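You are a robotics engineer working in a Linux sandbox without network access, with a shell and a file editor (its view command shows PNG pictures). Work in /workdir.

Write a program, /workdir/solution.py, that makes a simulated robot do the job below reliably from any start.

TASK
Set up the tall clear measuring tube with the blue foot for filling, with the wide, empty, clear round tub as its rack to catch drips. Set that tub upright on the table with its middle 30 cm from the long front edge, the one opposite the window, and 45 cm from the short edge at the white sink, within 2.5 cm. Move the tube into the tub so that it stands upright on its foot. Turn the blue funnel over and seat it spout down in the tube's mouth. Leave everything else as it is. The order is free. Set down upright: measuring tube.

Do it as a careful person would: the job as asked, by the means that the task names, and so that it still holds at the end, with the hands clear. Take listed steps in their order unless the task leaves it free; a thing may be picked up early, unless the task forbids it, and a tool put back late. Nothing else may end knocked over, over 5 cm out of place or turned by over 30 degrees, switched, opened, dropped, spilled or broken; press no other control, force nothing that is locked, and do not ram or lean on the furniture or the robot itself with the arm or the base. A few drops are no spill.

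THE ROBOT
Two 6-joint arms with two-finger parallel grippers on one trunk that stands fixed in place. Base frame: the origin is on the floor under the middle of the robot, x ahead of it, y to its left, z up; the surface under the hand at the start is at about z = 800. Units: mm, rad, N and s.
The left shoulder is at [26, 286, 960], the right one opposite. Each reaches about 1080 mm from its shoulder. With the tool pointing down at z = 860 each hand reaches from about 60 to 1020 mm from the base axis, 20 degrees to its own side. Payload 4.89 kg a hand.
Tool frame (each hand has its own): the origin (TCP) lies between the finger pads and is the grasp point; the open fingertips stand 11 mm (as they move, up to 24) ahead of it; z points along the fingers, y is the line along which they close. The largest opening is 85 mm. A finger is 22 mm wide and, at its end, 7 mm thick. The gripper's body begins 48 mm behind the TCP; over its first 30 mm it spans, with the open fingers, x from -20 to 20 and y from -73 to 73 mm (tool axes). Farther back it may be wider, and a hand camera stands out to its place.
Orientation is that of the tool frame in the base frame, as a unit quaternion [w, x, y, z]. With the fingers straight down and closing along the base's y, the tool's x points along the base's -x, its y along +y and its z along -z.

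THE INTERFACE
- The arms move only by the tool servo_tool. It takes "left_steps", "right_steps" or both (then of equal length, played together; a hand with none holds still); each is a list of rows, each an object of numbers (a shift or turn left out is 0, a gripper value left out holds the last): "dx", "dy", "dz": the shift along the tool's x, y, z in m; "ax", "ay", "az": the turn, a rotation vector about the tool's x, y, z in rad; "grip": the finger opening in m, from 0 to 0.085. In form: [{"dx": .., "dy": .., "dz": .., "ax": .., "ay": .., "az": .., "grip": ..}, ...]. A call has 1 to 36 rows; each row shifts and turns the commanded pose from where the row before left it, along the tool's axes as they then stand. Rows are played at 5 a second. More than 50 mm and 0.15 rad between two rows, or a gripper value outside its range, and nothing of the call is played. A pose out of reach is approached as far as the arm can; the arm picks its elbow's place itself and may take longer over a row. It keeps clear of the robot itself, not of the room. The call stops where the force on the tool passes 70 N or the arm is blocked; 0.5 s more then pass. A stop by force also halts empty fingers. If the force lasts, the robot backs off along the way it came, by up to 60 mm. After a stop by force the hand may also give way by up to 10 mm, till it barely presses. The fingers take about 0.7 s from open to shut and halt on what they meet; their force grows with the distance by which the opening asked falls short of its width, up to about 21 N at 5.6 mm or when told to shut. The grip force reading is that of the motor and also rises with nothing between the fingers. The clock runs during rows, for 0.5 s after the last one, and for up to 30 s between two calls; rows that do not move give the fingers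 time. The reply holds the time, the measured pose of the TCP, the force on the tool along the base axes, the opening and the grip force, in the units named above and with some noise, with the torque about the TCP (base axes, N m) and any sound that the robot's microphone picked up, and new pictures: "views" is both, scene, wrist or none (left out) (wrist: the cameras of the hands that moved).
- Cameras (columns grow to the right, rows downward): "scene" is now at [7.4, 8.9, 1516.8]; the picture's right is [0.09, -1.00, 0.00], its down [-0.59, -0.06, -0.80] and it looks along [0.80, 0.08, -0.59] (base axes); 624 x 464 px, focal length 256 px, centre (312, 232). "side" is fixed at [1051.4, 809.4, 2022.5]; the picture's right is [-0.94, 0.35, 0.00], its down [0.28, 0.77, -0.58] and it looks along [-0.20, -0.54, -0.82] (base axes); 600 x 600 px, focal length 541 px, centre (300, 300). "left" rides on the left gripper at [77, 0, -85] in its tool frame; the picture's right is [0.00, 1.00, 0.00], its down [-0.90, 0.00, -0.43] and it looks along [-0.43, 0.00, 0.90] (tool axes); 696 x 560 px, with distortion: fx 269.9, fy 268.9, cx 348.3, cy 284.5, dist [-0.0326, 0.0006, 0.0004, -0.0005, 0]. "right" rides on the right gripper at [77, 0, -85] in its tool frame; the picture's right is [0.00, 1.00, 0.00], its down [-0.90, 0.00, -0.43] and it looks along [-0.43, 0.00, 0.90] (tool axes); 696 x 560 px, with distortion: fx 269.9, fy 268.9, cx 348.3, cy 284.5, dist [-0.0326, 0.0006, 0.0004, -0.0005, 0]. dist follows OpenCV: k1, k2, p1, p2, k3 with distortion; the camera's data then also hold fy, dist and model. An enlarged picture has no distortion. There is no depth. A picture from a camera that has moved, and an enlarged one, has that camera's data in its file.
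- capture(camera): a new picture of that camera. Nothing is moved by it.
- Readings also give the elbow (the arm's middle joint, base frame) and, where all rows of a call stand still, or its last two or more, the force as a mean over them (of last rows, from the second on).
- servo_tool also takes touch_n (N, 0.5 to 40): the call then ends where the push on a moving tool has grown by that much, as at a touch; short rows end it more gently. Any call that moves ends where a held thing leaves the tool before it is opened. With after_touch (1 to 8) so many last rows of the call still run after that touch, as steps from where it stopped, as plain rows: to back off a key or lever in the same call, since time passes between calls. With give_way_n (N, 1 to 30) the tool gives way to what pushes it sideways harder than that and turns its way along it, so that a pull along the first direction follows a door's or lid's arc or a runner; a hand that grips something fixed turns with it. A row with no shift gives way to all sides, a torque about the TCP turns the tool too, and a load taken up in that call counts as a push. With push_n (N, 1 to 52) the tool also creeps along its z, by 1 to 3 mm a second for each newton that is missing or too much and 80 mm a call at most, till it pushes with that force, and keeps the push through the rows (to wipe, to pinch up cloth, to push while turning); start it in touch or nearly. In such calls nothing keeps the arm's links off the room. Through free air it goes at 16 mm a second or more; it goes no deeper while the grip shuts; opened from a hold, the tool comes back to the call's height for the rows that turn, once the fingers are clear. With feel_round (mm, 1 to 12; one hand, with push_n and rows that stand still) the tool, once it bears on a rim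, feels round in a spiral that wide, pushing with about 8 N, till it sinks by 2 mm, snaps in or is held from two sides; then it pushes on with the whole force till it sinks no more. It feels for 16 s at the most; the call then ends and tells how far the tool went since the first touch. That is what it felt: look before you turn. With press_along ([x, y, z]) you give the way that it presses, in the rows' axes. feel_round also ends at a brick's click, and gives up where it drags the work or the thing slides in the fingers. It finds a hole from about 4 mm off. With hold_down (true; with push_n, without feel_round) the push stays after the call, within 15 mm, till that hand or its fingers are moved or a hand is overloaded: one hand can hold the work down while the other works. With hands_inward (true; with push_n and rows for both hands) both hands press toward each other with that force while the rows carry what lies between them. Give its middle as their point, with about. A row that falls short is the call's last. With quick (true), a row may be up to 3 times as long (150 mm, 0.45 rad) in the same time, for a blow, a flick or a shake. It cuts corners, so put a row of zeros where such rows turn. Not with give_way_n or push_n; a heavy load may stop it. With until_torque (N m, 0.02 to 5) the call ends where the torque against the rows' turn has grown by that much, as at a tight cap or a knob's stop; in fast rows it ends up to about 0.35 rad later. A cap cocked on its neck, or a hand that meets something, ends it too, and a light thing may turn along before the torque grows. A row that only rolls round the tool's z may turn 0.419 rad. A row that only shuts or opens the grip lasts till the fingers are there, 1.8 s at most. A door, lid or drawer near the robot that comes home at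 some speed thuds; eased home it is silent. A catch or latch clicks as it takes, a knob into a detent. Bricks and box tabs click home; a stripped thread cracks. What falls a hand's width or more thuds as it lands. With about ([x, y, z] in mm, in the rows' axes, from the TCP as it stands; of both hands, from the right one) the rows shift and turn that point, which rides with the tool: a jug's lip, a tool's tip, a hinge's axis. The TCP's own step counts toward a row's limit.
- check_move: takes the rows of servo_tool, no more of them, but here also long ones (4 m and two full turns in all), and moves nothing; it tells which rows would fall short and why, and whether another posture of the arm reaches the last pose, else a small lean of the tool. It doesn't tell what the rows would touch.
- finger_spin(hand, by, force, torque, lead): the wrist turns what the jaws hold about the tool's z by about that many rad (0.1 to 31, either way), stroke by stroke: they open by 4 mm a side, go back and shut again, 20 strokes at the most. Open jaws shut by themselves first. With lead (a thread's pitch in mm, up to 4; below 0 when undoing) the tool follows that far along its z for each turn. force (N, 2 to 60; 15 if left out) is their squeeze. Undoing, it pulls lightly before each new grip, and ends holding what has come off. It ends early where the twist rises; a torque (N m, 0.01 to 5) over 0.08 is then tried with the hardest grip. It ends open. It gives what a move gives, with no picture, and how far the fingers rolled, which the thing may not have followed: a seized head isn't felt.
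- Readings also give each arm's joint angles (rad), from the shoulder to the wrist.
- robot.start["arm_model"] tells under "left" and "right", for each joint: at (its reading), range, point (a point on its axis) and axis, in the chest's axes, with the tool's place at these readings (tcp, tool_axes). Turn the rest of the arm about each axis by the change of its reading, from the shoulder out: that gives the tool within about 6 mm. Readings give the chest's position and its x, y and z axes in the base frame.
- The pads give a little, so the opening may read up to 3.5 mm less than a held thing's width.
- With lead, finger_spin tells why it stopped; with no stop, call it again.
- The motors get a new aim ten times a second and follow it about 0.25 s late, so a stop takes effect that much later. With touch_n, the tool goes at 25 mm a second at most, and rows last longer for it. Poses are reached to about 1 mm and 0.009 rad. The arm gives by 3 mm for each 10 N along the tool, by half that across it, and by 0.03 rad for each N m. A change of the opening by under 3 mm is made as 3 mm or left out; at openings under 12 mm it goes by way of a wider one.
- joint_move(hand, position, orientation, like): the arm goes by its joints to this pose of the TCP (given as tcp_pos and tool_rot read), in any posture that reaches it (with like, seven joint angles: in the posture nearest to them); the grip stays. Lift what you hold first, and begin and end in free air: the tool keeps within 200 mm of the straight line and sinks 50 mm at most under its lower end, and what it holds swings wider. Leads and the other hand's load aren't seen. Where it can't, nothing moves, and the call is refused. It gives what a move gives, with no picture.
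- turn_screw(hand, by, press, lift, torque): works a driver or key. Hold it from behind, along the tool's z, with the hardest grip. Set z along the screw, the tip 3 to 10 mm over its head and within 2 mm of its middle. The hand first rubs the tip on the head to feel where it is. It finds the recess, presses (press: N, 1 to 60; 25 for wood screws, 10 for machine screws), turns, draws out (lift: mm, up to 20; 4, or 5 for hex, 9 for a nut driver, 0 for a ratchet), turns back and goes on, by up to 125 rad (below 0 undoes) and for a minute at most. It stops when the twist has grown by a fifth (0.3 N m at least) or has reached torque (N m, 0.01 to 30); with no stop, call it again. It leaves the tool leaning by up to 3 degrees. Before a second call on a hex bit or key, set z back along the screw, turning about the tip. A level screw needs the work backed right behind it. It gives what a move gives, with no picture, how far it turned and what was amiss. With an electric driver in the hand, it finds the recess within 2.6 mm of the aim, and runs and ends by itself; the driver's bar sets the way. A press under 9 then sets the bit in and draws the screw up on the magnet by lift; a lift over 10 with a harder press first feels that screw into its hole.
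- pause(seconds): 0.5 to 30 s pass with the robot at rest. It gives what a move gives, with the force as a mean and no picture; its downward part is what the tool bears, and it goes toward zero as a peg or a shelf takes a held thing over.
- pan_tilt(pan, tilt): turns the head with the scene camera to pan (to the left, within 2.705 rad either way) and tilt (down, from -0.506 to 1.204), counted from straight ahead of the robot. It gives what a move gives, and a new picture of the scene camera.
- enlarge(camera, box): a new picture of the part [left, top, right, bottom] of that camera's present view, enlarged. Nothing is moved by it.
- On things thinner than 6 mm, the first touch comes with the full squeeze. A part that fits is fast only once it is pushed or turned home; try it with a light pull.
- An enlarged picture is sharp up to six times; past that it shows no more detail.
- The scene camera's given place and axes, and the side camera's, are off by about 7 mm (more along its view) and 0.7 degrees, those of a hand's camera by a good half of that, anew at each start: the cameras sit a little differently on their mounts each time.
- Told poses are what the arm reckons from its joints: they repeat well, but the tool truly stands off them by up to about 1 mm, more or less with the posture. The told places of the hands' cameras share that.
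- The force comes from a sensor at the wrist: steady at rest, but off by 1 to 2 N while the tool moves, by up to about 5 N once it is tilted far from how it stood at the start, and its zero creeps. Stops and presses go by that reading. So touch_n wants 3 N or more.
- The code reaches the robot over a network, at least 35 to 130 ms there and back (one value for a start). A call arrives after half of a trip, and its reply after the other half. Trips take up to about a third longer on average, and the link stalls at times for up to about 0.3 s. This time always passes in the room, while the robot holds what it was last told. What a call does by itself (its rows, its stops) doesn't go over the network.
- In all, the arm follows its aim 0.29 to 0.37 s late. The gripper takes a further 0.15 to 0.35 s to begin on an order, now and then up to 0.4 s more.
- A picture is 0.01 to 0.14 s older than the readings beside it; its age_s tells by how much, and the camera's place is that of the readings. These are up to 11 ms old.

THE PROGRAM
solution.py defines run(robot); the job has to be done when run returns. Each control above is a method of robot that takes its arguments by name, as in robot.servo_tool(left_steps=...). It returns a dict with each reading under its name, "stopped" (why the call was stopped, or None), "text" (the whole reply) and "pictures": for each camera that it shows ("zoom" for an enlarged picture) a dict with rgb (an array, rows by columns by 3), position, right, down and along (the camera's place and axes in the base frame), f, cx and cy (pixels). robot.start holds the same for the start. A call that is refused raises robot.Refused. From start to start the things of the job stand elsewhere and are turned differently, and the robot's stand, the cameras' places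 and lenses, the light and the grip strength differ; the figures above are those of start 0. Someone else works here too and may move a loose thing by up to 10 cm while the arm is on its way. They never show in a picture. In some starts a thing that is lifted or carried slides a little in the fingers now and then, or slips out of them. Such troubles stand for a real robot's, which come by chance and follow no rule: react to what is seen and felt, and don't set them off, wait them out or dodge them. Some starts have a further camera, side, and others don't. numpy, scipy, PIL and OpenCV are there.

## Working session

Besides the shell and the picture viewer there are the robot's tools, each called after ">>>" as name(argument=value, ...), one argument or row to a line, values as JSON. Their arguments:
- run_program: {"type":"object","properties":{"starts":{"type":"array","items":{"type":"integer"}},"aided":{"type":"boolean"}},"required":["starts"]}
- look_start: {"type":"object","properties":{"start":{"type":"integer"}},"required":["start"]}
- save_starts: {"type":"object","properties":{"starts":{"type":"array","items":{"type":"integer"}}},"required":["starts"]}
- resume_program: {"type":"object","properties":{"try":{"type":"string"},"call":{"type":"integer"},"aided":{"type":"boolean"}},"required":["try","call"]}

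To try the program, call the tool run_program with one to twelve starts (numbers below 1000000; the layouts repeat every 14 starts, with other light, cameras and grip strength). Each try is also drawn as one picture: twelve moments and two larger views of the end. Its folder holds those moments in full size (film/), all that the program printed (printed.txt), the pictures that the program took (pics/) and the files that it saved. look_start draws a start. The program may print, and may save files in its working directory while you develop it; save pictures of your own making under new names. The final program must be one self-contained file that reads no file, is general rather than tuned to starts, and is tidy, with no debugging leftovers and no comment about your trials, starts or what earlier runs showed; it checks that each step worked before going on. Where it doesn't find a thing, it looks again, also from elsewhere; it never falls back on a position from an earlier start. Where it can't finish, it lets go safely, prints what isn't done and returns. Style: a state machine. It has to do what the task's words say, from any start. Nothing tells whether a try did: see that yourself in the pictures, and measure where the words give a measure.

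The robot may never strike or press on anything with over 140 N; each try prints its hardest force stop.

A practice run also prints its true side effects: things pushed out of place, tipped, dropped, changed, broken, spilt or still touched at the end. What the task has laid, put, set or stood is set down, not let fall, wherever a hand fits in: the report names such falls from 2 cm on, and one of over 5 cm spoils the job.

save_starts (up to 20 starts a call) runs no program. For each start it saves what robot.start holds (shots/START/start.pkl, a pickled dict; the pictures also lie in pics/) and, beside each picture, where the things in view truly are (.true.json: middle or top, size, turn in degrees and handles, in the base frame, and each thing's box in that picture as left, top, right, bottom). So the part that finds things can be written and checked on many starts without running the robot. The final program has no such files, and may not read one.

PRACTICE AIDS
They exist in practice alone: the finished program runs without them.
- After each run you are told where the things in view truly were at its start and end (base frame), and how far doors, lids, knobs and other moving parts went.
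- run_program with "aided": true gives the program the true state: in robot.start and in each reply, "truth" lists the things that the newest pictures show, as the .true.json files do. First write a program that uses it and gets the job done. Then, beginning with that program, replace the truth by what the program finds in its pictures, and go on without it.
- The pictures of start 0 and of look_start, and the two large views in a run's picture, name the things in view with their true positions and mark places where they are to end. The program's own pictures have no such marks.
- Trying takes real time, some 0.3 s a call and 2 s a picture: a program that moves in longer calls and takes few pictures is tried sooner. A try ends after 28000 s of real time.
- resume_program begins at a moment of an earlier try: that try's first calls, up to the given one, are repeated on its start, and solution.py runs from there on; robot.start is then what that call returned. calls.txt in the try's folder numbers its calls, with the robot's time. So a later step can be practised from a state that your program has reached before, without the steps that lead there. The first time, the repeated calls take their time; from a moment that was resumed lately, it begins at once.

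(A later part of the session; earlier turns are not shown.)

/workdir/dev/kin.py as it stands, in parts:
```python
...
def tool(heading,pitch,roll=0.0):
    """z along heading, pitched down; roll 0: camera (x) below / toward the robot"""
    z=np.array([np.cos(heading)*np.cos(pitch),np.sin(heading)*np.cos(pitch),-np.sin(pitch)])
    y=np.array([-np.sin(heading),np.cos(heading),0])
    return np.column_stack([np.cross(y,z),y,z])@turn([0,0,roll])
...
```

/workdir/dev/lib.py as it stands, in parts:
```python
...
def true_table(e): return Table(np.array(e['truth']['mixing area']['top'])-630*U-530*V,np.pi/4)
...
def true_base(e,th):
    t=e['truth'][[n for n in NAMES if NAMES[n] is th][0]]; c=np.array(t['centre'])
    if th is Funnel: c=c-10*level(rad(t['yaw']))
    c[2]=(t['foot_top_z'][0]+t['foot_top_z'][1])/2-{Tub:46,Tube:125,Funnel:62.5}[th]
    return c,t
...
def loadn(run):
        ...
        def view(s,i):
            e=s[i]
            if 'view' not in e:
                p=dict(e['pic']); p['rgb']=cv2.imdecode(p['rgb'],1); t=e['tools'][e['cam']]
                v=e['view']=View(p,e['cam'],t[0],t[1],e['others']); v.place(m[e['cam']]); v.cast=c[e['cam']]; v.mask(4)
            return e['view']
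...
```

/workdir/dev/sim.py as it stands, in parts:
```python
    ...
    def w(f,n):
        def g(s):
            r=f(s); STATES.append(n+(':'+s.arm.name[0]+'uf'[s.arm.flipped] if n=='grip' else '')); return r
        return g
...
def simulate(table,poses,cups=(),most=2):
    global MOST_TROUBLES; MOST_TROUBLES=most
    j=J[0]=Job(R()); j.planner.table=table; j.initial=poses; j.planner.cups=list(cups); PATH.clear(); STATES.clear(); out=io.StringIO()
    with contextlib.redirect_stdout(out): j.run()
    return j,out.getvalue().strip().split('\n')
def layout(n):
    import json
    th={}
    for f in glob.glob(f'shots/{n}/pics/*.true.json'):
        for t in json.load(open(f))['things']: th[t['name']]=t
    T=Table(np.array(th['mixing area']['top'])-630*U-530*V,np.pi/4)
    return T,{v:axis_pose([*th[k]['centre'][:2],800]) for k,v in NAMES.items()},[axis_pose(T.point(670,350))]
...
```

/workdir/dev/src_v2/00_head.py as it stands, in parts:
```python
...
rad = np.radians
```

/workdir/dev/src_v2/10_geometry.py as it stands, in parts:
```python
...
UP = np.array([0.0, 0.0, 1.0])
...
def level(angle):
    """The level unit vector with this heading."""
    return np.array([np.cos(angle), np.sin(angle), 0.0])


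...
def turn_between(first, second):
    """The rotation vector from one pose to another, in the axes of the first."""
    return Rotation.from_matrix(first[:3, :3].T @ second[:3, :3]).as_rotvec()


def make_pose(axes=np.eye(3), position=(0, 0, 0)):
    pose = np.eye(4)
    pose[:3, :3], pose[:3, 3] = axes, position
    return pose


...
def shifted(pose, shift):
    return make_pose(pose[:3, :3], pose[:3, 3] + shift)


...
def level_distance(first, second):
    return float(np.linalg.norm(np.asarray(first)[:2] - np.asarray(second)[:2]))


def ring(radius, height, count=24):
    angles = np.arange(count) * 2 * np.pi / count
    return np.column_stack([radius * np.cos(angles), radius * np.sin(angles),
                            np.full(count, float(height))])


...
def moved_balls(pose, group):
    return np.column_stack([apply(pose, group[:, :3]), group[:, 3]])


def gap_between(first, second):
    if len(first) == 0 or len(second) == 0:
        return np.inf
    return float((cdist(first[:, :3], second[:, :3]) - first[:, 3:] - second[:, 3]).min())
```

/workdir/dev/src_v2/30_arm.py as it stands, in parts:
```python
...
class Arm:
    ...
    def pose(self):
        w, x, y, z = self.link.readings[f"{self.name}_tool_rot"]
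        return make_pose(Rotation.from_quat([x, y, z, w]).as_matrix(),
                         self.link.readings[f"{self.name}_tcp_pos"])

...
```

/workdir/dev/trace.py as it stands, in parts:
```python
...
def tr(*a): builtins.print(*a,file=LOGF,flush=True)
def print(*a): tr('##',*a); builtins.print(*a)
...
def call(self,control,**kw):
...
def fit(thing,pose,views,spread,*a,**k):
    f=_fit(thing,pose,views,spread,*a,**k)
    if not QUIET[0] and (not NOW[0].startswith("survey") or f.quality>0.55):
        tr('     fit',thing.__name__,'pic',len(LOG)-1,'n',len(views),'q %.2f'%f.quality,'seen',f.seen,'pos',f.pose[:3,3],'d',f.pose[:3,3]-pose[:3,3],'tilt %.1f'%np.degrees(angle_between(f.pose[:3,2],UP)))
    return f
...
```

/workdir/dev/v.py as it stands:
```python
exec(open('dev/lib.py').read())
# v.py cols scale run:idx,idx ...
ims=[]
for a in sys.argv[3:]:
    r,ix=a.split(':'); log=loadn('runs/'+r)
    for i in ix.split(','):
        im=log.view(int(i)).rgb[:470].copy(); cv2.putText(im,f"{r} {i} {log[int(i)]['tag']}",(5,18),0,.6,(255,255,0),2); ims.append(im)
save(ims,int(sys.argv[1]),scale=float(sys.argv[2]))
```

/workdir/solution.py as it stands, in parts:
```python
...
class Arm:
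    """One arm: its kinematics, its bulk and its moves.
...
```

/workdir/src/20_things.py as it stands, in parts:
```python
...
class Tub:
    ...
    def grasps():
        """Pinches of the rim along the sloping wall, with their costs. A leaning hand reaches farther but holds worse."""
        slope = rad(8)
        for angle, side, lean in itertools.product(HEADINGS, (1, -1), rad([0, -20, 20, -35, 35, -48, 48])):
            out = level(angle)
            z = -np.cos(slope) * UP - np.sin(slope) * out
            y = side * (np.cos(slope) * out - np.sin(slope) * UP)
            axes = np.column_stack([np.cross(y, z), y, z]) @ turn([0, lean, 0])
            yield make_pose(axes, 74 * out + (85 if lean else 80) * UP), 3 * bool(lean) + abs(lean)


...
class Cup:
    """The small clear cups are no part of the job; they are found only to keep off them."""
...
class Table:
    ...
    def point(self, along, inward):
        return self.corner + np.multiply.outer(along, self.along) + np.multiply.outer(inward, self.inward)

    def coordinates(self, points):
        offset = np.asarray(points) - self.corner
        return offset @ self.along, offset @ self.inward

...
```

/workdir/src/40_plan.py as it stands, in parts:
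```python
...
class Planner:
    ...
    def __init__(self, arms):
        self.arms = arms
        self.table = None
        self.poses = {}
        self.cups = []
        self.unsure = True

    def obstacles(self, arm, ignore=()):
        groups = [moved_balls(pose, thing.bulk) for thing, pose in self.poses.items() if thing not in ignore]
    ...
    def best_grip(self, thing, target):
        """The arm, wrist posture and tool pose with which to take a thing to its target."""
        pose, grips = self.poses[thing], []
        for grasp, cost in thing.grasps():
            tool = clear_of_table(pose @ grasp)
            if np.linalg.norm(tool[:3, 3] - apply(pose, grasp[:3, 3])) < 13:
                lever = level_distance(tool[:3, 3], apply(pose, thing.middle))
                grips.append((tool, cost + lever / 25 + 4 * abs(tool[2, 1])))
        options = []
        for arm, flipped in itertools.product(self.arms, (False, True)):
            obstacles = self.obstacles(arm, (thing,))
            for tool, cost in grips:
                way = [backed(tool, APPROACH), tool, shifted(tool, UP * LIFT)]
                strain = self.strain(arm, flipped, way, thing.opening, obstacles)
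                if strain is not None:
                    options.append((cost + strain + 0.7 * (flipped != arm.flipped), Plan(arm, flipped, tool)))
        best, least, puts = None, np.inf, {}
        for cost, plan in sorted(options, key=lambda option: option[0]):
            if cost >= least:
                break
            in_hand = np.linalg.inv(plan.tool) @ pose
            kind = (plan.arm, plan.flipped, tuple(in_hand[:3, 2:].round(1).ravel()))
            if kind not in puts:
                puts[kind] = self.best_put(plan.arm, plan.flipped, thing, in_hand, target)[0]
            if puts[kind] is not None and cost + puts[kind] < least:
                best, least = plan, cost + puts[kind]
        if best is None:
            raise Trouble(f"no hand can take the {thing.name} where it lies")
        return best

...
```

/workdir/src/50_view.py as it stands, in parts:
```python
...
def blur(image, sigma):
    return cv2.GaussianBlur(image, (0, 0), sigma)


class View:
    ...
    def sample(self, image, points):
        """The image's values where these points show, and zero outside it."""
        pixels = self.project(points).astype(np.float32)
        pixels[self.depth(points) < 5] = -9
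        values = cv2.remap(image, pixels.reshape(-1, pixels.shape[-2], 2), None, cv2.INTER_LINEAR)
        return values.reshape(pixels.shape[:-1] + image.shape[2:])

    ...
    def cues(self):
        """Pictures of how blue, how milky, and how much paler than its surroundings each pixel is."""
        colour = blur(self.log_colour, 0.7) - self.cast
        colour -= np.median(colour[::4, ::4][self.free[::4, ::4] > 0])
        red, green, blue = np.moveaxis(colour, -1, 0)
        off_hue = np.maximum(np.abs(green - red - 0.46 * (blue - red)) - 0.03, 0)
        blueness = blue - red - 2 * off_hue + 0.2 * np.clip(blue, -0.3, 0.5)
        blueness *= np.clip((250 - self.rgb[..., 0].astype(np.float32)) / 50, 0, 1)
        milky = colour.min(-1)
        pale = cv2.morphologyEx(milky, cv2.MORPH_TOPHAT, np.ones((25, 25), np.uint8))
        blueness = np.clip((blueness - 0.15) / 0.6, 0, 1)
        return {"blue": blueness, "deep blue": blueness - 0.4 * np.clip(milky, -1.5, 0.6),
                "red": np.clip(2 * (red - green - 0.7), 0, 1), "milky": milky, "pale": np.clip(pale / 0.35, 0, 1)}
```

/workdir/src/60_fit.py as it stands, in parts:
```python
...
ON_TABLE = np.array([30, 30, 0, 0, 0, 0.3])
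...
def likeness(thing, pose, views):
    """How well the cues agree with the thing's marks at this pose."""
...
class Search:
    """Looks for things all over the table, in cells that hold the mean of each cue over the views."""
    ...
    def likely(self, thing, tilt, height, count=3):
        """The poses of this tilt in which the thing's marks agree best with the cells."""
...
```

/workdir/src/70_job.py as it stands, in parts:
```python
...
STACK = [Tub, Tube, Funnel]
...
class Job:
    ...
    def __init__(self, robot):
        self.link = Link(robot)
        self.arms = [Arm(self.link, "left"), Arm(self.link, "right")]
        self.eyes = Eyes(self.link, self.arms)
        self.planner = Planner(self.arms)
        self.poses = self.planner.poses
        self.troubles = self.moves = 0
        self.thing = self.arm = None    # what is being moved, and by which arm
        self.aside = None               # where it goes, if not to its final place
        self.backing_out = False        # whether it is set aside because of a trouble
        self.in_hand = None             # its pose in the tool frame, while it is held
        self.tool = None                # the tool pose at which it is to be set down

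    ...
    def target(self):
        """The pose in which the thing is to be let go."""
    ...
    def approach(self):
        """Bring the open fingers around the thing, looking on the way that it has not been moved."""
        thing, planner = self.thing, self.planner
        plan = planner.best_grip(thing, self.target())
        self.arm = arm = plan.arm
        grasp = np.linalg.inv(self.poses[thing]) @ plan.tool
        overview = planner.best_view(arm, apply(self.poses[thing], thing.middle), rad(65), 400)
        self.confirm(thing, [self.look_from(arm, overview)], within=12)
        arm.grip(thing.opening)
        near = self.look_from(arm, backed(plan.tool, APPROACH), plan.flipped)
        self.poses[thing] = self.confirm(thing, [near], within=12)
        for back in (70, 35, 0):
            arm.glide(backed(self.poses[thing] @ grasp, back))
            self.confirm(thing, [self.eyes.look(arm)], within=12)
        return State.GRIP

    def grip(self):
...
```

>>> run_program(
  starts=[22,25,21,17,26,14,15,16,18,19,20,23],
  aided=true,
)

```text
start 22: the program ran to its end; ended at 196 s after 114 calls; force stops 0; side effects: none; picture: runs/014_start22/film.png
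truly, at the start (base frame, mm): clean dye tub middle [996.0, 282.0, 846.0], turned -165.0 degrees; mixing area top [1068.0, -162.0, 800.0], turned -135.0 degrees; measuring cylinder middle [575.0, -104.0, 925.0], turned 51.0 degrees; funnel middle [627.0, 60.0, 862.0], turned -66.0 degrees
truly, at the end (base frame, mm): clean dye tub middle [777.0, -119.0, 846.0], turned 138.0 degrees; mixing area top [1068.0, -162.0, 800.0], turned -135.0 degrees; measuring cylinder middle [775.0, -119.0, 929.0], turned 41.0 degrees; funnel middle [777.0, -128.0, 1061.0], turned -78.0 degrees
truly, parts that move: kitchen scale tare button slides from 0 (shut) to 2 (open) mm: -0 at the start, -0 to -0 on the way, -0 at the end; kettle lid turns from 0 (shut) to 82 (open) degrees: -0 at the start, -0 to -0 on the way, -0 at the end; plant sprayer trigger turns from 0 (shut) to 20 (open) degrees: -0 at the start, -0 to -0 on the way, -0 at the end
Done: the tub is at its place, with the tube in it and the funnel seated.

start 25: the program ran to its end; ended at 703 s after 405 calls; force stops 0; side effects: none; picture: runs/014_start25/film.png
truly, at the start (base frame, mm): clean dye tub middle [1067.0, 418.0, 846.0], turned 69.0 degrees; mixing area top [1138.0, -92.0, 800.0], turned -135.0 degrees; measuring cylinder middle [675.0, 6.0, 925.0], turned -171.0 degrees; funnel middle [823.0, 235.0, 862.0], turned -41.0 degrees
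truly, at the end (base frame, mm): clean dye tub middle [1067.0, 418.0, 846.0], turned 69.0 degrees; mixing area top [1138.0, -92.0, 800.0], turned -135.0 degrees; measuring cylinder middle [675.0, 6.0, 925.0], turned -171.0 degrees; funnel middle [823.0, 235.0, 862.0], turned -41.0 degrees
truly, parts that move: kettle lid turns from 0 (shut) to 82 (open) degrees: -0 at the start, -0 to -0 on the way, -0 at the end; kitchen scale tare button slides from 0 (shut) to 2 (open) mm: -0 at the start, -0 to -0 on the way, -0 at the end
approach: the tub is not seen where it should be
approach: the tub is not seen where it should be
approach: the tub is not seen where it should be
approach: the tub is not seen where it should be
approach: the tub is not seen where it should be
approach: the tub is not seen where it should be
approach: the tub is not seen where it should be
approach: the tub is not seen where it should be
approach: the tub is not seen where it should be
approach: the tub is not seen where it should be
approach: the tub is not seen where it should be
approach: the tub is not seen where it should be
Not done: the tub is not at its place; the tube does not stand in the tub; the funnel is not seated in the tube; the last state could not be checked

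start 21: the program ran to its end; ended at 688 s after 388 calls; force stops 0; side effects: none; picture: runs/014_start21/film.png
truly, at the start (base frame, mm): clean dye tub middle [1079.0, 290.0, 846.0], turned 32.0 degrees; mixing area top [1174.0, -127.0, 800.0], turned -135.0 degrees; measuring cylinder middle [568.0, -245.0, 925.0], turned 159.0 degrees; funnel middle [916.0, 151.0, 862.0], turned -141.0 degrees
truly, at the end (base frame, mm): clean dye tub middle [1079.0, 290.0, 846.0], turned 32.0 degrees; mixing area top [1174.0, -127.0, 800.0], turned -135.0 degrees; measuring cylinder middle [568.0, -245.0, 925.0], turned 159.0 degrees; funnel middle [916.0, 151.0, 862.0], turned -141.0 degrees
truly, parts that move: kettle lid turns from 0 (shut) to 82 (open) degrees: -0 at the start, -0 to -0 on the way, -0 at the end; kitchen scale tare button slides from 0 (shut) to 2 (open) mm: -0 at the start, -0 to -0 on the way, -0 at the end
approach: the tub is not seen where it should be
approach: the tub is not seen where it should be
approach: the tub is not seen where it should be
approach: the tub is not seen where it should be
approach: the tub is not seen where it should be
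approach: the tub is not seen where it should be
approach: the tub is not seen where it should be
approach: the tub is not seen where it should be
approach: the tub is not seen where it should be
approach: the tub is not seen where it should be
approach: the tub is not seen where it should be
approach: the tub is not seen where it should be
Not done: the tub is not at its place; the tube does not stand in the tub; the funnel is not seated in the tube; the last state could not be checked

start 17: the program ran to its end; ended at 260 s after 146 calls; force stops 0; side effects: none; picture: runs/014_start17/film.png
truly, at the start (base frame, mm): clean dye tub middle [968.0, 381.0, 846.0], turned 16.0 degrees; mixing area top [1068.0, -162.0, 800.0], turned -135.0 degrees; measuring cylinder middle [444.0, -198.0, 925.0], turned 159.0 degrees; funnel middle [677.0, 47.0, 862.0], turned 39.0 degrees
truly, at the end (base frame, mm): clean dye tub middle [778.0, -118.0, 846.0], turned 21.0 degrees; mixing area top [1068.0, -162.0, 800.0], turned -135.0 degrees; measuring cylinder middle [778.0, -116.0, 929.0], turned 177.0 degrees; funnel middle [769.0, -113.0, 1060.0], turned 162.0 degrees
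truly, parts that move: kitchen scale tare button slides from 0 (shut) to 2 (open) mm: -0 at the start, -0 to -0 on the way, -0 at the end; kettle lid turns from 0 (shut) to 82 (open) degrees: -0 at the start, -0 to -0 on the way, -0 at the end; plant sprayer trigger turns from 0 (shut) to 20 (open) degrees: -0 at the start, -0 to -0 on the way, -0 at the end
approach: the tub is not seen where it should be
Done: the tub is at its place, with the tube in it and the funnel seated.

start 26: the program ran to its end; ended at 203 s after 114 calls; force stops 0; side effects: none; picture: runs/014_start26/film.png
truly, at the start (base frame, mm): clean dye tub middle [1018.0, 318.0, 846.0], turned -75.0 degrees; mixing area top [1103.0, -127.0, 800.0], turned -135.0 degrees; measuring cylinder middle [511.0, -239.0, 925.0], turned -158.0 degrees; funnel middle [744.0, 164.0, 862.0], turned -148.0 degrees
truly, at the end (base frame, mm): clean dye tub middle [812.0, -88.0, 846.0], turned -114.0 degrees; mixing area top [1103.0, -127.0, 800.0], turned -135.0 degrees; measuring cylinder middle [811.0, -88.0, 929.0], turned -153.0 degrees; funnel middle [820.0, -85.0, 1062.0], turned 14.0 degrees
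truly, parts that move: kitchen scale tare button slides from 0 (shut) to 2 (open) mm: -0 at the start, -0 to -0 on the way, -0 at the end; kettle lid turns from 0 (shut) to 82 (open) degrees: -0 at the start, -0 to -0 on the way, -0 at the end; plant sprayer trigger turns from 0 (shut) to 20 (open) degrees: -0 at the start, -0 to -0 on the way, -0 at the end
Done: the tub is at its place, with the tube in it and the funnel seated.

start 14: the program ran to its end; ended at 195 s after 114 calls; force stops 0; side effects: none; picture: runs/014_start14/film.png
truly, at the start (base frame, mm): clean dye tub middle [797.0, 207.0, 846.0], turned -139.0 degrees; mixing area top [1103.0, -127.0, 800.0], turned -135.0 degrees; measuring cylinder middle [574.0, -164.0, 925.0], turned -106.0 degrees; funnel middle [649.0, 55.0, 862.0], turned -22.0 degrees
truly, at the end (base frame, mm): clean dye tub middle [813.0, -89.0, 846.0], turned -136.0 degrees; mixing area top [1103.0, -127.0, 800.0], turned -135.0 degrees; measuring cylinder middle [811.0, -91.0, 929.0], turned -117.0 degrees; funnel middle [804.0, -97.0, 1061.0], turned -141.0 degrees
truly, parts that move: kitchen scale tare button slides from 0 (shut) to 2 (open) mm: -0 at the start, -0 to -0 on the way, -0 at the end; kettle lid turns from 0 (shut) to 82 (open) degrees: -0 at the start, -0 to -0 on the way, -0 at the end; plant sprayer trigger turns from 0 (shut) to 20 (open) degrees: -0 at the start, -0 to -0 on the way, -0 at the end
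Done: the tub is at its place, with the tube in it and the funnel seated.

start 15: the program ran to its end; ended at 429 s after 254 calls; force stops 0; side effects: none; picture: runs/014_start15/film.png
truly, at the start (base frame, mm): clean dye tub middle [833.0, 187.0, 846.0], turned 138.0 degrees; mixing area top [1103.0, -127.0, 800.0], turned -135.0 degrees; measuring cylinder middle [519.0, -122.0, 925.0], turned 46.0 degrees; funnel middle [682.0, 53.0, 862.0], turned 40.0 degrees
truly, at the end (base frame, mm): clean dye tub middle [813.0, -92.0, 846.0], turned 169.0 degrees; mixing area top [1103.0, -127.0, 800.0], turned -135.0 degrees; measuring cylinder middle [812.0, -90.0, 929.0], turned 37.0 degrees; funnel middle [803.0, -86.0, 1060.0], turned 159.0 degrees
truly, parts that move: kitchen scale tare button slides from 0 (shut) to 2 (open) mm: -0 at the start, -0 to -0 on the way, -0 at the end; kettle lid turns from 0 (shut) to 82 (open) degrees: -0 at the start, -0 to -0 on the way, -0 at the end; plant sprayer trigger turns from 0 (shut) to 20 (open) degrees: -0 at the start, -0 to -0 on the way, -0 at the end; kettle switch turns from 0 (shut) to 14 (open) degrees: 0 at the start, 0 to 0 on the way, 0 at the end
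approach: the funnel is not seen where it should be
approach: no hand can take the tub where it lies
Done: the tub is at its place, with the tube in it and the funnel seated.

start 16: the program ran to its end; ended at 205 s after 116 calls; force stops 0; side effects: none; picture: runs/014_start16/film.png
truly, at the start (base frame, mm): clean dye tub middle [1016.0, 296.0, 846.0], turned -129.0 degrees; mixing area top [1103.0, -127.0, 800.0], turned -135.0 degrees; measuring cylinder middle [441.0, -192.0, 925.0], turned 26.0 degrees; funnel middle [662.0, 36.0, 862.0], turned -176.0 degrees
truly, at the end (base frame, mm): clean dye tub middle [813.0, -89.0, 846.0], turned 177.0 degrees; mixing area top [1103.0, -127.0, 800.0], turned -135.0 degrees; measuring cylinder middle [815.0, -92.0, 929.0], turned 55.0 degrees; funnel middle [824.0, -89.0, 1061.0], turned 18.0 degrees
truly, parts that move: kitchen scale tare button slides from 0 (shut) to 2 (open) mm: -0 at the start, -0 to -0 on the way, -0 at the end; kettle lid turns from 0 (shut) to 82 (open) degrees: -0 at the start, -0 to -0 on the way, -0 at the end; plant sprayer trigger turns from 0 (shut) to 20 (open) degrees: -0 at the start, -0 to -0 on the way, -0 at the end
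Done: the tub is at its place, with the tube in it and the funnel seated.

start 18: the program ran to its end; ended at 195 s after 114 calls; force stops 0; side effects: none; picture: runs/014_start18/film.png
truly, at the start (base frame, mm): clean dye tub middle [840.0, 289.0, 846.0], turned -48.0 degrees; mixing area top [1068.0, -162.0, 800.0], turned -135.0 degrees; measuring cylinder middle [386.0, -188.0, 925.0], turned 3.0 degrees; funnel middle [726.0, 95.0, 862.0], turned 102.0 degrees
truly, at the end (base frame, mm): clean dye tub middle [776.0, -123.0, 846.0], turned -34.0 degrees; mixing area top [1068.0, -162.0, 800.0], turned -135.0 degrees; measuring cylinder middle [773.0, -120.0, 929.0], turned 42.0 degrees; funnel middle [767.0, -112.0, 1060.0], turned 128.0 degrees
truly, parts that move: kitchen scale tare button slides from 0 (shut) to 2 (open) mm: -0 at the start, -0 to -0 on the way, -0 at the end; kettle lid turns from 0 (shut) to 82 (open) degrees: -0 at the start, -0 to -0 on the way, -0 at the end; plant sprayer trigger turns from 0 (shut) to 20 (open) degrees: -0 at the start, -0 to -0 on the way, -0 at the end
Done: the tub is at its place, with the tube in it and the funnel seated.

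start 19: the program ran to its end; ended at 201 s after 114 calls; force stops 0; side effects: none; picture: runs/014_start19/film.png
truly, at the start (base frame, mm): clean dye tub middle [917.0, 294.0, 846.0], turned 149.0 degrees; mixing area top [1068.0, -162.0, 800.0], turned -135.0 degrees; measuring cylinder middle [533.0, -256.0, 925.0], turned -6.0 degrees; funnel middle [688.0, 57.0, 862.0], turned 101.0 degrees
truly, at the end (base frame, mm): clean dye tub middle [777.0, -119.0, 846.0], turned 170.0 degrees; mixing area top [1068.0, -162.0, 800.0], turned -135.0 degrees; measuring cylinder middle [776.0, -118.0, 929.0], turned -5.0 degrees; funnel middle [772.0, -108.0, 1060.0], turned 111.0 degrees
truly, parts that move: kitchen scale tare button slides from 0 (shut) to 2 (open) mm: -0 at the start, -0 to -0 on the way, -0 at the end; kettle lid turns from 0 (shut) to 82 (open) degrees: -0 at the start, -0 to -0 on the way, -0 at the end; plant sprayer trigger turns from 0 (shut) to 20 (open) degrees: -0 at the start, -0 to -0 on the way, -0 at the end
Done: the tub is at its place, with the tube in it and the funnel seated.

start 20: the program ran to its end; ended at 192 s after 114 calls; force stops 0; side effects: none; picture: runs/014_start20/film.png
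truly, at the start (base frame, mm): clean dye tub middle [929.0, 252.0, 846.0], turned -110.0 degrees; mixing area top [1068.0, -92.0, 800.0], turned -135.0 degrees; measuring cylinder middle [479.0, -210.0, 925.0], turned 54.0 degrees; funnel middle [682.0, 191.0, 862.0], turned -133.0 degrees
truly, at the end (base frame, mm): clean dye tub middle [777.0, -52.0, 846.0], turned -146.0 degrees; mixing area top [1068.0, -92.0, 800.0], turned -135.0 degrees; measuring cylinder middle [777.0, -52.0, 929.0], turned 84.0 degrees; funnel middle [787.0, -53.0, 1061.0], turned -4.0 degrees
truly, parts that move: kitchen scale tare button slides from 0 (shut) to 2 (open) mm: -0 at the start, -0 to -0 on the way, -0 at the end; kettle lid turns from 0 (shut) to 82 (open) degrees: -0 at the start, -0 to -0 on the way, -0 at the end; plant sprayer trigger turns from 0 (shut) to 20 (open) degrees: -0 at the start, -0 to -0 on the way, -0 at the end
Done: the tub is at its place, with the tube in it and the funnel seated.

start 23: the program ran to its end; ended at 186 s after 114 calls; force stops 0; side effects: none; picture: runs/014_start23/film.png
truly, at the start (base frame, mm): clean dye tub middle [870.0, 330.0, 846.0], turned -162.0 degrees; mixing area top [1068.0, -92.0, 800.0], turned -135.0 degrees; measuring cylinder middle [555.0, -203.0, 925.0], turned -139.0 degrees; funnel middle [660.0, 167.0, 862.0], turned -120.0 degrees
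truly, at the end (base frame, mm): clean dye tub middle [778.0, -50.0, 846.0], turned -169.0 degrees; mixing area top [1068.0, -92.0, 800.0], turned -135.0 degrees; measuring cylinder middle [777.0, -50.0, 929.0], turned -126.0 degrees; funnel middle [787.0, -51.0, 1061.0], turned -6.0 degrees
truly, parts that move: kitchen scale tare button slides from 0 (shut) to 2 (open) mm: -0 at the start, -0 to -0 on the way, -0 at the end; kettle lid turns from 0 (shut) to 82 (open) degrees: -0 at the start, -0 to -0 on the way, -0 at the end; plant sprayer trigger turns from 0 (shut) to 20 (open) degrees: -0 at the start, -0 to -0 on the way, -0 at the end
Done: the tub is at its place, with the tube in it and the funnel seated.
```

```bash
cd /workdir && for s in 25 21; do grep -A7 -m1 "^approach" runs/014_start$s/trace.txt | cut -c1-150; done; grep -v "^     fit.* n [12] \|held" runs/014_start15/trace.txt | sed -n '/approach_funnel/,$p' | cut -c1-190 | head -60; python3 dev/v.py 4 0.7 014_start25:9,10,11,12 014_start21:9,10,11,12
```

```text
approach_tub call 20 t 34.9 None
     fit Tub pic 8 n 1 q 1.00 seen 121 pos [1065.9  417.6  800. ] d [ 0.1 -0.7  0. ] tilt 0.0
     fit Tub pic 9 n 1 q 0.63 seen 121 pos [1066.5  418.9  800. ] d [0.8 0.6 0. ] tilt 0.0
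     fit Tub pic 10 n 1 q 0.63 seen 114 pos [1066.5  417.1  800. ] d [ 0.  -1.8  0. ] tilt 0.0
     fit Tub pic 11 n 1 q 0.59 seen 87 pos [1060.9  416.6  800. ] d [-5.7 -2.3  0. ] tilt 0.0
     fit Tub pic 12 n 1 q 0.36 seen 72 pos [1054.5  419.5  800. ] d [-12.    0.6   0. ] tilt 0.0
## approach: the tub is not seen where it should be
recover_tub call 31 t 55.9 ('left', False, 44.4)
approach_tub call 20 t 35.5 None
     fit Tub pic 8 n 1 q 1.00 seen 121 pos [1078.9  288.9  800. ] d [-0.  -0.3  0. ] tilt 0.0
     fit Tub pic 9 n 1 q 0.67 seen 120 pos [1078.6  289.4  800. ] d [-0.3  0.2  0. ] tilt 0.0
     fit Tub pic 10 n 1 q 0.58 seen 118 pos [1078.6  289.2  800. ] d [-0.1 -0.2  0. ] tilt 0.0
     fit Tub pic 11 n 1 q 0.72 seen 87 pos [1064.3  284.   800. ] d [-14.3  -5.4   0. ] tilt 0.0
## approach: the tub is not seen where it should be
recover_tub call 29 t 54.6 ('left', False, 44.5)
survey_tub call 33 t 62.4 None
approach_funnel call 80 t 133.2 None
      truth funnel [615.0, -5.0, 862.0] yaw 40.0 tilt 0 [800.0, 925.0]
## approach: the funnel is not seen where it should be
recover_funnel call 87 t 145.1 ('left', False, 64.9)
survey_funnel call 91 t 153.0 None
     fit Cup pic 42 n 8 q 0.79 seen 533 pos [975.3  30.3 800. ] d [3.8 0.6 0. ] tilt 0.0
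     fit Tub pic 42 n 8 q 0.93 seen 615 pos [811.2 -85.3 800. ] d [-0.9  1.5  0. ] tilt 0.0
     fit Tub pic 42 n 8 q 0.93 seen 279 pos [1337.5  638.2  800. ] d [ 8.1 11.5  0. ] tilt 0.0
     fit Tub pic 42 n 8 q 0.93 seen 614 pos [811.2 -85.3 800. ] d [-0. -0.  0.] tilt 0.0
     fit Tub pic 42 n 8 q 0.93 seen 278 pos [1337.6  638.4  800. ] d [0.2 0.2 0. ] tilt 0.0
     fit Tube pic 42 n 8 q 0.67 seen 686 pos [810.8 -84.4 800. ] d [-4.9 -1.2  0. ] tilt 0.0
     fit Tube pic 42 n 8 q 0.68 seen 683 pos [810.8 -84.4 800. ] d [-0.1 -0.   0. ] tilt 0.0
     fit Funnel pic 42 n 8 q 0.95 seen 495 pos [607.   -8.8 800. ] d [-3.8 -3.7  0. ] tilt 0.0
     fit Funnel pic 42 n 8 q 0.95 seen 496 pos [607.   -8.9 800. ] d [-0. -0.  0.] tilt 0.0
     fit Funnel pic 42 n 8 q 0.96 seen 496 pos [606.9  -8.9 800. ] d [7.7 5.4 0. ] tilt 0.0
     fit Funnel pic 42 n 8 q 0.92 seen 496 pos [608.1  -6.9 800. ] d [-13.3 -22.2   0. ] tilt 0.0
   poses [('tub', array([1337.6,  638.4,  800. ]), 0), ('tube', array([810.8, -84.4, 800. ]), 0), ('funnel', array([606.9,  -8.9, 800. ]), 0)] goal [812.1 -86.8 800. ] cups 1
   true goal [813.1 -91.6 800. ]
choose_funnel call 110 t 190.1 None
approach_tube call 110 t 190.1 None
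grip_tube call 121 t 205.7 ('left', False, 80.9)
      truth tube [811.0, -85.0, 929.0] yaw 40.0 tilt 1 [804.0, 1055.0]
lift_tube call 122 t 208.1 ('left', False, 32.0)
      truth tube [811.0, -85.0, 999.0] yaw 40.0 tilt 1 [873.0, 1125.0]
carry_tube call 124 t 210.2 ('left', False, 32.0)
      truth tub [809.0, -70.0, 846.0] yaw 165.0 tilt 0 [800.0, 892.0]
      truth tube [777.0, 148.0, 1065.0] yaw 63.0 tilt 1 [940.0, 1191.0]
aim_tube call 125 t 213.3 ('left', False, 32.0)
      truth tube [777.0, 148.0, 1065.0] yaw 63.0 tilt 1 [939.0, 1191.0]
      truth tube [777.0, 148.0, 1065.0] yaw 63.0 tilt 1 [940.0, 1191.0]
      truth tube [778.0, 147.0, 950.0] yaw 63.0 tilt 1 [824.0, 1075.0]
      truth tube [776.0, 147.0, 949.0] yaw 63.0 tilt 1 [823.0, 1074.0]
put_tube call 132 t 221.2 ('left', False, 32.0)
   stopped: stopped in row 15 (left hand): the force on the tool changed by as much as was asked; the commanded pose now lies on the row's line, as far along as the tool got [-1.2, -2.3, 2.4
      truth tube [777.0, 147.0, 926.0] yaw 63.0 tilt 1 [800.0, 1051.0]
      truth tube [776.0, 144.0, 925.0] yaw 63.0 tilt 0 [800.0, 1050.0]
inspect_tube call 135 t 229.2 ('left', False, 80.2)
   poses [('tub', array([1337.6,  638.4,  800. ]), 0), ('tube', array([776., 146., 800.]), 0), ('funnel', array([606.9,  -8.9, 800. ]), 0)] goal [812.1 -86.8 800. ] cups 1
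   true goal [813.1 -91.6 800. ]
choose_tube call 140 t 237.8 None
approach_tub call 140 t 237.8 None
## approach: no hand can take the tub where it lies
recover_tub call 140 t 237.8 None
survey_tub call 141 t 240.1 None
     fit Cup pic 62 n 8 q 0.83 seen 448 pos [975.5  31.1 800. ] d [ 0.6 -2.1  0. ] tilt 0.0
     fit Tub pic 62 n 8 q 0.97 seen 803 pos [808.5 -67.9 800. ] d [-0.2  1.1  0. ] tilt 0.0
     fit Tub pic 62 n 8 q 0.96 seen 161 pos [1337.7  638.5  800. ] d [4.8 8.3 0. ] tilt 0.0
     fit Tub pic 62 n 8 q 0.97 seen 803 pos [808.5 -67.9 800. ] d [0. 0. 0.] tilt 0.0
     fit Tub pic 62 n 8 q 0.96 seen 160 pos [1337.9  638.8  800. ] d [0.2 0.3 0. ] tilt 0.0
     fit Tube pic 62 n 8 q 0.97 seen 814 pos [776.8 145.8 800. ] d [ 3.2 -4.4  0. ] tilt 0.0
     fit Tube pic 62 n 8 q 0.97 seen 814 pos [776.9 145.6 800. ] d [ 0.1 -0.1  0. ] tilt 0.0
     fit Funnel pic 62 n 8 q 0.95 seen 584 pos [607.1  -9.3 800. ] d [-3.6 -4.2  0. ] tilt 0.0
     fit Funnel pic 62 n 8 q 0.83 seen 578 pos [605.6 -12.2 800. ] d [16.2 28.3  0. ] tilt 0.0
     fit Funnel pic 62 n 8 q 0.95 seen 588 pos [607.2  -9.3 800. ] d [0. 0. 0.] tilt 0.0
     fit Funnel pic 62 n 8 q 0.95 seen 587 pos [607.1  -9.4 800. ] d [1.5 2.8 0. ] tilt 0.0
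   poses [('tub', array([808.5, -67.9, 800. ]), 0), ('tube', array([776.9, 145.6, 800. ]), 0), ('funnel', array([607.2,  -9.3, 800. ]), 0)] goal [812.1 -86.8 800. ] cups 1
   true goal [813.1 -91.6 800. ]
choose_tub call 160 t 273.9 None
approach_tub call 160 t 273.9 None
grip_tub call 171 t 290.4 ('right', False, 44.5)
```

View /workdir/dev/o.png

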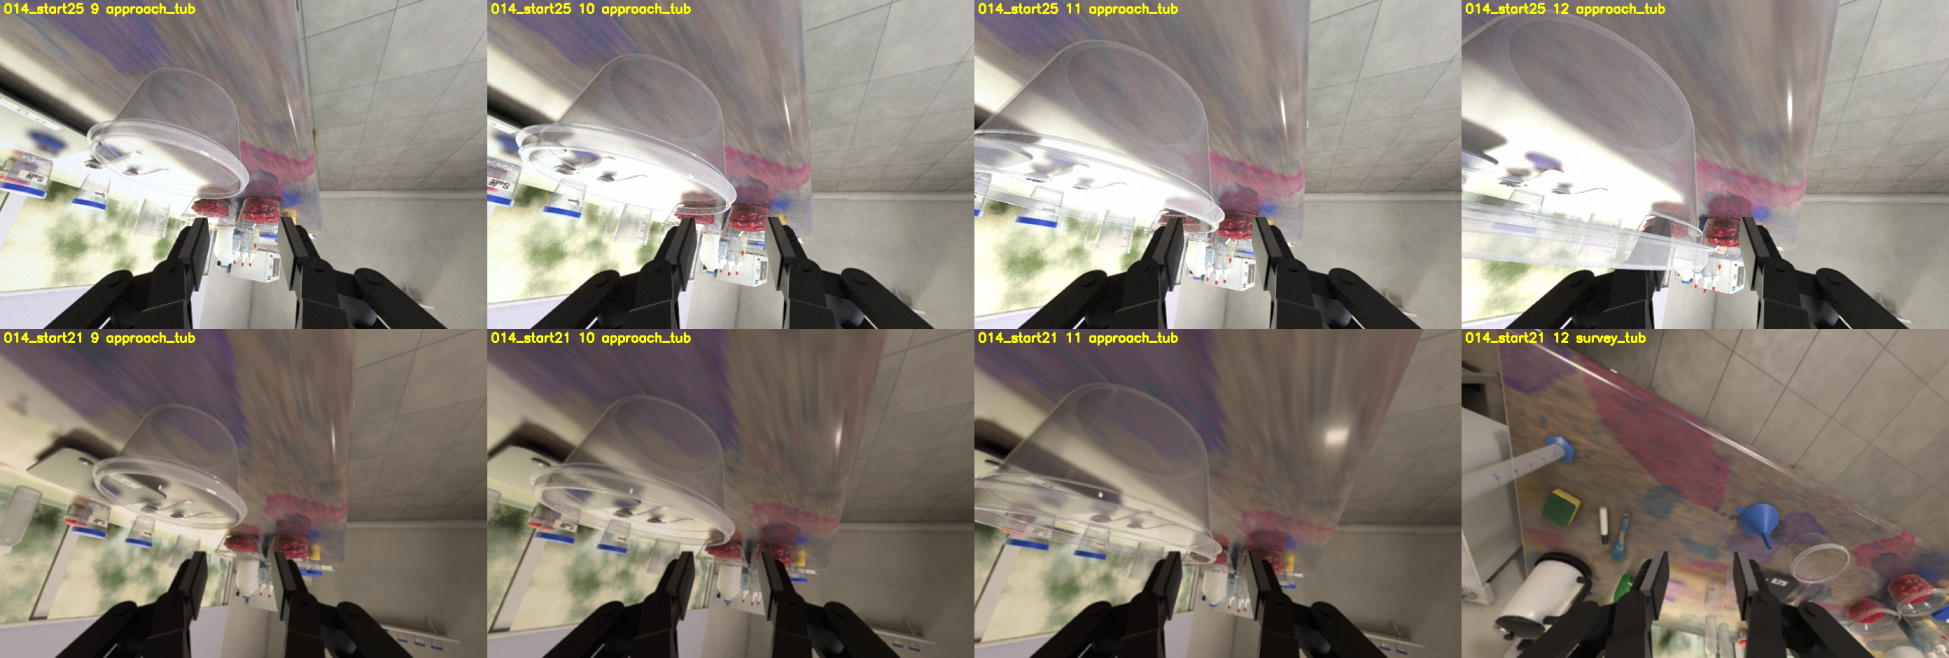

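```bash
cd /workdir && cat > dev/t25.py <<'E'
exec(open('dev/lib.py').read())
def sweeps(log):
    cur=[]
    for i,e in enumerate(log):
        if e['tag'].startswith('survey'): cur.append(i)
        elif cur: yield cur; cur=[]
    if cur: yield cur
for r in sys.argv[1:]:
    log=loadn('runs/'+r); T=true_table(log[0])
    for ix in list(sweeps(log))[:3]:
        vs=[log.view(i) for i in ix[:8]]; S=Search(vs,T); out=f'{r} {len(ix)}'
        for p in S.likely(Tub,0,0,4):
            f=fit(Tub,p,vs,ON_TABLE)
            if f.quality>.6:
                parts=[]
                for m in Tub.marks:
                    class X: marks=[m]
                    parts.append(round(100*likeness(X,f.pose,vs)))
                out+=' | %d,%d q%d seen %d'%(*T.coordinates(f.pose[:3,3]),f.quality*100,f.seen)+str(parts)
        print(out)
E
python3 dev/t25.py 014_start15 014_start25 014_start21 014_start17 012_start11
```

```text
014_start15 8 | 662,116 q98 seen 768[85, -23, 0]
014_start15 8 | 453,294 q93 seen 615[76, -25, 0] | 1336,154 q93 seen 279[96, -75, -4]
014_start15 8 | 463,280 q97 seen 803[81, -23, 0] | 1337,154 q96 seen 161[93, -69, -4]
014_start25 8 | 939,118 q95 seen 408[64, -21, 0] | 1331,153 q93 seen 64[84, -73, 0]
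014_start25 8 | 939,118 q96 seen 463[72, -28, 0] | 1332,158 q86 seen 233[94, -82, 0]
014_start25 8 | 939,118 q93 seen 343[63, -24, 0]
014_start21 8 | 857,168 q93 seen 589[68, -22, 0] | 1330,157 q91 seen 74[97, -89, 0]
014_start21 8 | 856,168 q93 seen 525[69, -23, 0] | 1333,155 q92 seen 285[96, -82, 0]
014_start21 8 | 857,168 q92 seen 423[69, -23, 0] | 1334,155 q93 seen 145[90, -77, -1]
014_start17 8 | 941,74 q97 seen 531[77, -23, 0] | 1329,154 q83 seen 113[88, -77, 0]
014_start17 8 | 872,109 q98 seen 574[78, -21, 0] | 1334,155 q94 seen 291[95, -73, -5]
012_start11 8 | 938,119 q95 seen 416[66, -20, 0]
012_start11 96 | 1333,155 q93 seen 174[90, -75, 0]
```

```bash
cd /workdir && cat > dev/t26.py <<'E'
exec(open('dev/lib.py').read())
for r in ['014_start15','014_start25','014_start21','014_start17','014_start18']:
    log=loadn('runs/'+r); T=true_table(log[0]); vs=[log.view(i) for i in range(8)]
    out=r
    for name,c in (('red',T.point(1333,155)),('tub',true_base(log[0],Tub)[0]),('stain',T.point(400,100)),('stain2',T.point(1150,100))):
        vals=[]
        for v in vs:
            col=blur(v.log_colour,.7)-v.cast; p=(c+ring(30,40,8))[None]; ok=v.sample(v.free,p)[0]>.99
            if ok.any(): s=v.sample(col,p)[0][ok]; vals.append(np.mean(s[:,0]-s[:,1]))
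        out+=f' {name} '+str((np.array(vals)*100).round().astype(int))
    print(out)
    S=Search(vs,T); print('   cups',[(round(f.quality,2),round(likeness(Cup,f.pose,vs),2),np.round(T.coordinates(f.pose[:3,3]))) for f in (fit(Cup,p,vs,ON_TABLE) for p in S.likely(Cup,0,0,4))])
E
python3 dev/t26.py
```

```text
014_start15 red [58 52] tub [-5 -2 -5 -5 -5 -7 -1 -4] stain [  3  -2 -26 -10 -22 -19] stain2 [ 8  5  8 -3]
   cups [(0.85, np.float32(0.36), array([651., 328.])), (0.4, np.float32(0.17), array([1362.,  266.])), (0.33, np.float32(0.24), array([1226.,  289.])), (0.35, np.float32(0.2), array([876., 548.]))]
014_start25 red [53 56] tub [-3  0 -2  5 -3  7] stain [11  4 26 16 14 10 13] stain2 [ 5  8 -5]
   cups [(0.76, np.float32(0.39), array([700., 369.])), (0.35, np.float32(0.09), array([951., 711.])), (0.39, np.float32(0.09), array([975., 704.])), (0.29, np.float32(0.27), array([1228.,  278.]))]
014_start21 red [56] tub [-3  0 -2 -2 -2 -2 -3] stain [30 30 28 23 26 28 22] stain2 [ 7  1  9 -1]
   cups [(0.7, np.float32(0.32), array([703., 371.])), (0.42, np.float32(0.12), array([970., 703.])), (0.55, np.float32(0.06), array([1354.,  230.])), (0.29, np.float32(0.25), array([1228.,  277.]))]
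014_start17 red [46 60] tub [ 2 -1 -1  1  4  3 -3] stain [27 25  3 20 -2 12] stain2 [ 6  4  7 -4]
   cups [(0.78, np.float32(0.33), array([680., 369.])), (0.34, np.float32(0.16), array([961., 714.])), (0.28, np.float32(0.17), array([1366.,  155.])), (0.32, np.float32(0.23), array([1223.,  283.]))]
014_start18 red [51 58] tub [ 0  1  0  0 -4 -4 -5 -5] stain [29 28 22 26 23 22] stain2 [ 6  5  7 -3]
   cups [(0.79, np.float32(0.35), array([696., 369.])), (0.36, np.float32(0.17), array([960., 714.])), (0.33, np.float32(0.21), array([1222.,  286.])), (0.33, np.float32(0.12), array([1379.,  156.]))]
```

```bash
cd /workdir && cat > dev/ed.py <<'E'
def sub(f,a,b,n=1):
    f='/workdir/'+f; s=open(f).read(); assert s.count(a)>=1,(f,a); open(f,'w').write(s.replace(a,b) if n==0 else s.replace(a,b,n))
E
python3 - <<'E'
exec(open('dev/ed.py').read())
sub('src/50_view.py','np.clip(2 * (red - green - 0.7), 0, 1)','np.clip((red - green - 0.35) / 0.4, 0, 1)')
sub('src/60_fit.py','> 0.16]','> 0.25]')
sub('src/20_things.py','''        """Pinches of the rim along the sloping wall, with their costs. A leaning hand reaches farther but holds worse."""''','''        """Pinches of the rim along the sloping wall, with their costs.

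        A leaning hand reaches farther but holds worse, and its camera should then be on the upper side.
        """''')
sub('src/20_things.py',"            yield make_pose(axes, 74 * out + (85 if lean else 80) * UP), 3 * bool(lean) + abs(lean)","""            cost = 3 + 4 * abs(lean) + 2 * (axes[2, 0] < 0) if lean else 0.0
            yield make_pose(axes, 74 * out + (85 if lean else 80) * UP), cost""")
sub('src/40_plan.py',"        self.unsure = True\n","        self.unsure = True\n        self.failed_grips = []\n")
sub('src/40_plan.py',"""                grips.append((tool, cost + lever / 25 + 4 * abs(tool[2, 1])))
""","""                failures = sum(np.linalg.norm(tool[:3, 3] - other[:3, 3]) < 45
                               and np.linalg.norm(turn_between(tool, other)) < rad(25) for other in self.failed_grips)
                grips.append((tool, cost + lever / 25 + 4 * abs(tool[2, 1]) + 1.5 * failures))
""")
sub('src/70_job.py',"""        self.arm = arm = plan.arm
""","""        self.arm, self.plan = plan.arm, plan
        arm = plan.arm
""")
sub('src/70_job.py',"""        self.aside = None               # where""","""        self.plan = None                # how it is taken
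        self.aside = None               # where""")
sub('src/70_job.py',"""            self.arm = None
            arm.grip(max""","""            self.arm = None
            planner.failed_grips.append(self.plan.tool)
            arm.grip(max""")
sub('src/70_job.py',"""        self.arm, self.plan = plan.arm, plan
        arm = plan.arm
""","""        self.arm = arm = plan.arm
""")
sub('src/70_job.py',"        plan = planner.best_grip(thing, self.target())\n","        self.plan = plan = planner.best_grip(thing, self.target())\n")
sub('dev/sim.py',"(':'+s.arm.name[0]+'uf'[s.arm.flipped] if n=='grip' else '')","(':'+s.arm.name[0]+'uf'[s.arm.flipped]+' p%.0f c%.0f'%tuple(np.degrees(np.arcsin([-s.arm.pose[2,2],s.arm.pose[2,0]]))) if n=='grip' else '')")
E
python3 dev/sim.py | cut -c1-120
cat > dev/sim2.py <<'E'
exec(open('dev/sim.py').read())
# random moves of up to 10 cm
rng=np.random.default_rng(int(sys.argv[1])); bad=0
for k in range(int(sys.argv[2])):
    n=k%14; T,P,C=layout(n); th=STACK[rng.integers(3)]
    for _ in range(99):
        p=shifted(P[th],level(rng.uniform(0,7))*rng.uniform(50,100)); a,i=T.coordinates(p[:3,3])
        if 45<i<280 and a>45 and gap_between(moved_balls(p,th.bulk),np.vstack([moved_balls(P[o],o.bulk) for o in STACK if o is not th]+[moved_balls(C[0],Cup.bulk)]))>5: break
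    P[th]=p; d={t.name:np.round(T.coordinates(v[:3,3])).astype(int).tolist() for t,v in P.items()}; far=level_distance(P[Tub][:3,3],(26,286)); j,out=simulate(T,P,C)
    if len(out)>1 or out[-1][0]!='D': bad+=1; print(n,th.name,d,round(far),[s for s in STATES if s.startswith(('grip','slide'))],out[:-1],out[-1][:8])
print('bad',bad)
E
python3 dev/sim2.py 0 70 & python3 dev/sim2.py 1 70; wait
```

```text
0 ['grip:lu p82 c-0', 'grip:ru p60 c-30', 'grip:lu p8 c82']  tub in77..300 z70 len363 tube in182..300 z208 len467 funnel
1 ['grip:lu p82 c-0', 'grip:ru p60 c-30', 'grip:lu p8 c82']  tub in117..300 z70 len344 tube in114..300 z208 len507 funne
2 ['grip:lu p82 c-0', 'grip:ru p60 c-30', 'grip:lu p8 c82']  tub in169..300 z218 len677 tube in108..300 z147 len535 funn
3 ['grip:lu p82 c-0', 'grip:ru p60 c-30', 'grip:lu p8 c82']  tub in75..300 z139 len691 tube in114..300 z141 len489 funne
4 ['grip:lu p82 c-0', 'grip:ru p60 c-30', 'grip:lu p8 c82']  tub in50..300 z139 len564 tube in66..300 z140 len548 funnel
5 ['grip:lu p82 c-0', 'grip:ru p60 c-30', 'grip:lu p8 c82']  tub in101..300 z139 len589 tube in217..300 z208 len493 funn
6 ['grip:lu p82 c-0', 'grip:lu p60 c-30', 'grip:lu p8 c82']  tub in177..300 z149 len562 tube in197..300 z150 len555 funn
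7 ['grip:lu p54 c35', 'slide', 'grip:lu p82 c-0', 'grip:ru p60 c-30', 'grip:lf p8 c82']  tub in72..300 z228 len885 tube 
8 ['grip:lu p82 c-0', 'grip:ru p60 c-30', 'grip:lu p8 c82']  tub in156..300 z149 len680 tube in140..300 z154 len421 funn
9 ['grip:lu p82 c-0', 'grip:ru p60 c-30', 'grip:lu p8 c82']  tub in92..300 z139 len537 tube in246..300 z208 len483 funne
10 ['grip:ru p82 c0', 'grip:lu p60 c-30', 'grip:lu p8 c82']  tub in267..300 z70 len152 tube in171..300 z152 len418 funne
11 ['grip:lu p54 c35', 'slide', 'grip:lu p82 c-0', 'grip:ru p60 c-30', 'grip:lf p8 c82']  tub in84..300 z149 len774 tube
12 ['grip:lu p82 c-0', 'grip:ru p60 c-30', 'grip:lu p8 c82']  tub in155..300 z218 len700 tube in191..300 z146 len488 fun
13 ['grip:lu p82 c0', 'grip:lu p60 c-30', 'grip:lu p8 c82']  tub in124..300 z149 len690 tube in161..300 z152 len493 funn
7 tub {'tub': [948, 188], 'tube': [118, 185], 'funnel': [644, 151]} 1132 [] ['approach: no hand can take the tub where it lies', 'approach: no hand can take the tub where it lies'] Not done
bad 1
bad 0
```

```bash
cd /workdir && cat > dev/inject.py <<'E'

# ======== dev: let one thing fall once, somewhere on its way
_follow=Arm.follow; DROP={}
def follow(self,poses,**k):
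    j=JOB[0]; poses=list(poses)
    if not DROP:
        rng=np.random.default_rng(int(j.link.robot.start['pictures']['left']['rgb'].sum()))
        DROP.update(thing=DROPS[rng.integers(len(DROPS))],state=['lift','carry','carry','carry'][rng.integers(4)],part=rng.uniform(0.05,1),done=False)
        tr('DROP',DROP)
    if not DROP['done'] and NOW[0]==DROP['state']+'_'+DROP['thing'].name and self is j.arm:
        DROP['done']=True; _follow(self,poses[:max(1,int(len(poses)*DROP['part']))],**k)
        self.link.call('servo_tool',**{self.name+'_steps':[{'grip':(self.opening+(12 if j.thing is not Funnel else 60))/1000},{},{},{'grip':0},{}]})
        print('dropped',j.thing.name,DROP['state'],self.pose[:3,3].round())
        return 'the held thing left the tool'
    return _follow(self,poses,**k)
Arm.follow=follow
E
cat > dev/build.sh <<'E'
#!/bin/sh
cd /workdir
if [ "$1" = dev ]; then cat src/*.py dev/trace.py > solution.py
elif [ "$1" = drop ]; then cat src/*.py dev/trace.py dev/inject.py > solution.py; echo "DROPS=[$2]" >> solution.py
else cat src/*.py > solution.py; fi
python3 -m py_compile solution.py
E
dev/build.sh dev
```

```text
(no output)
```

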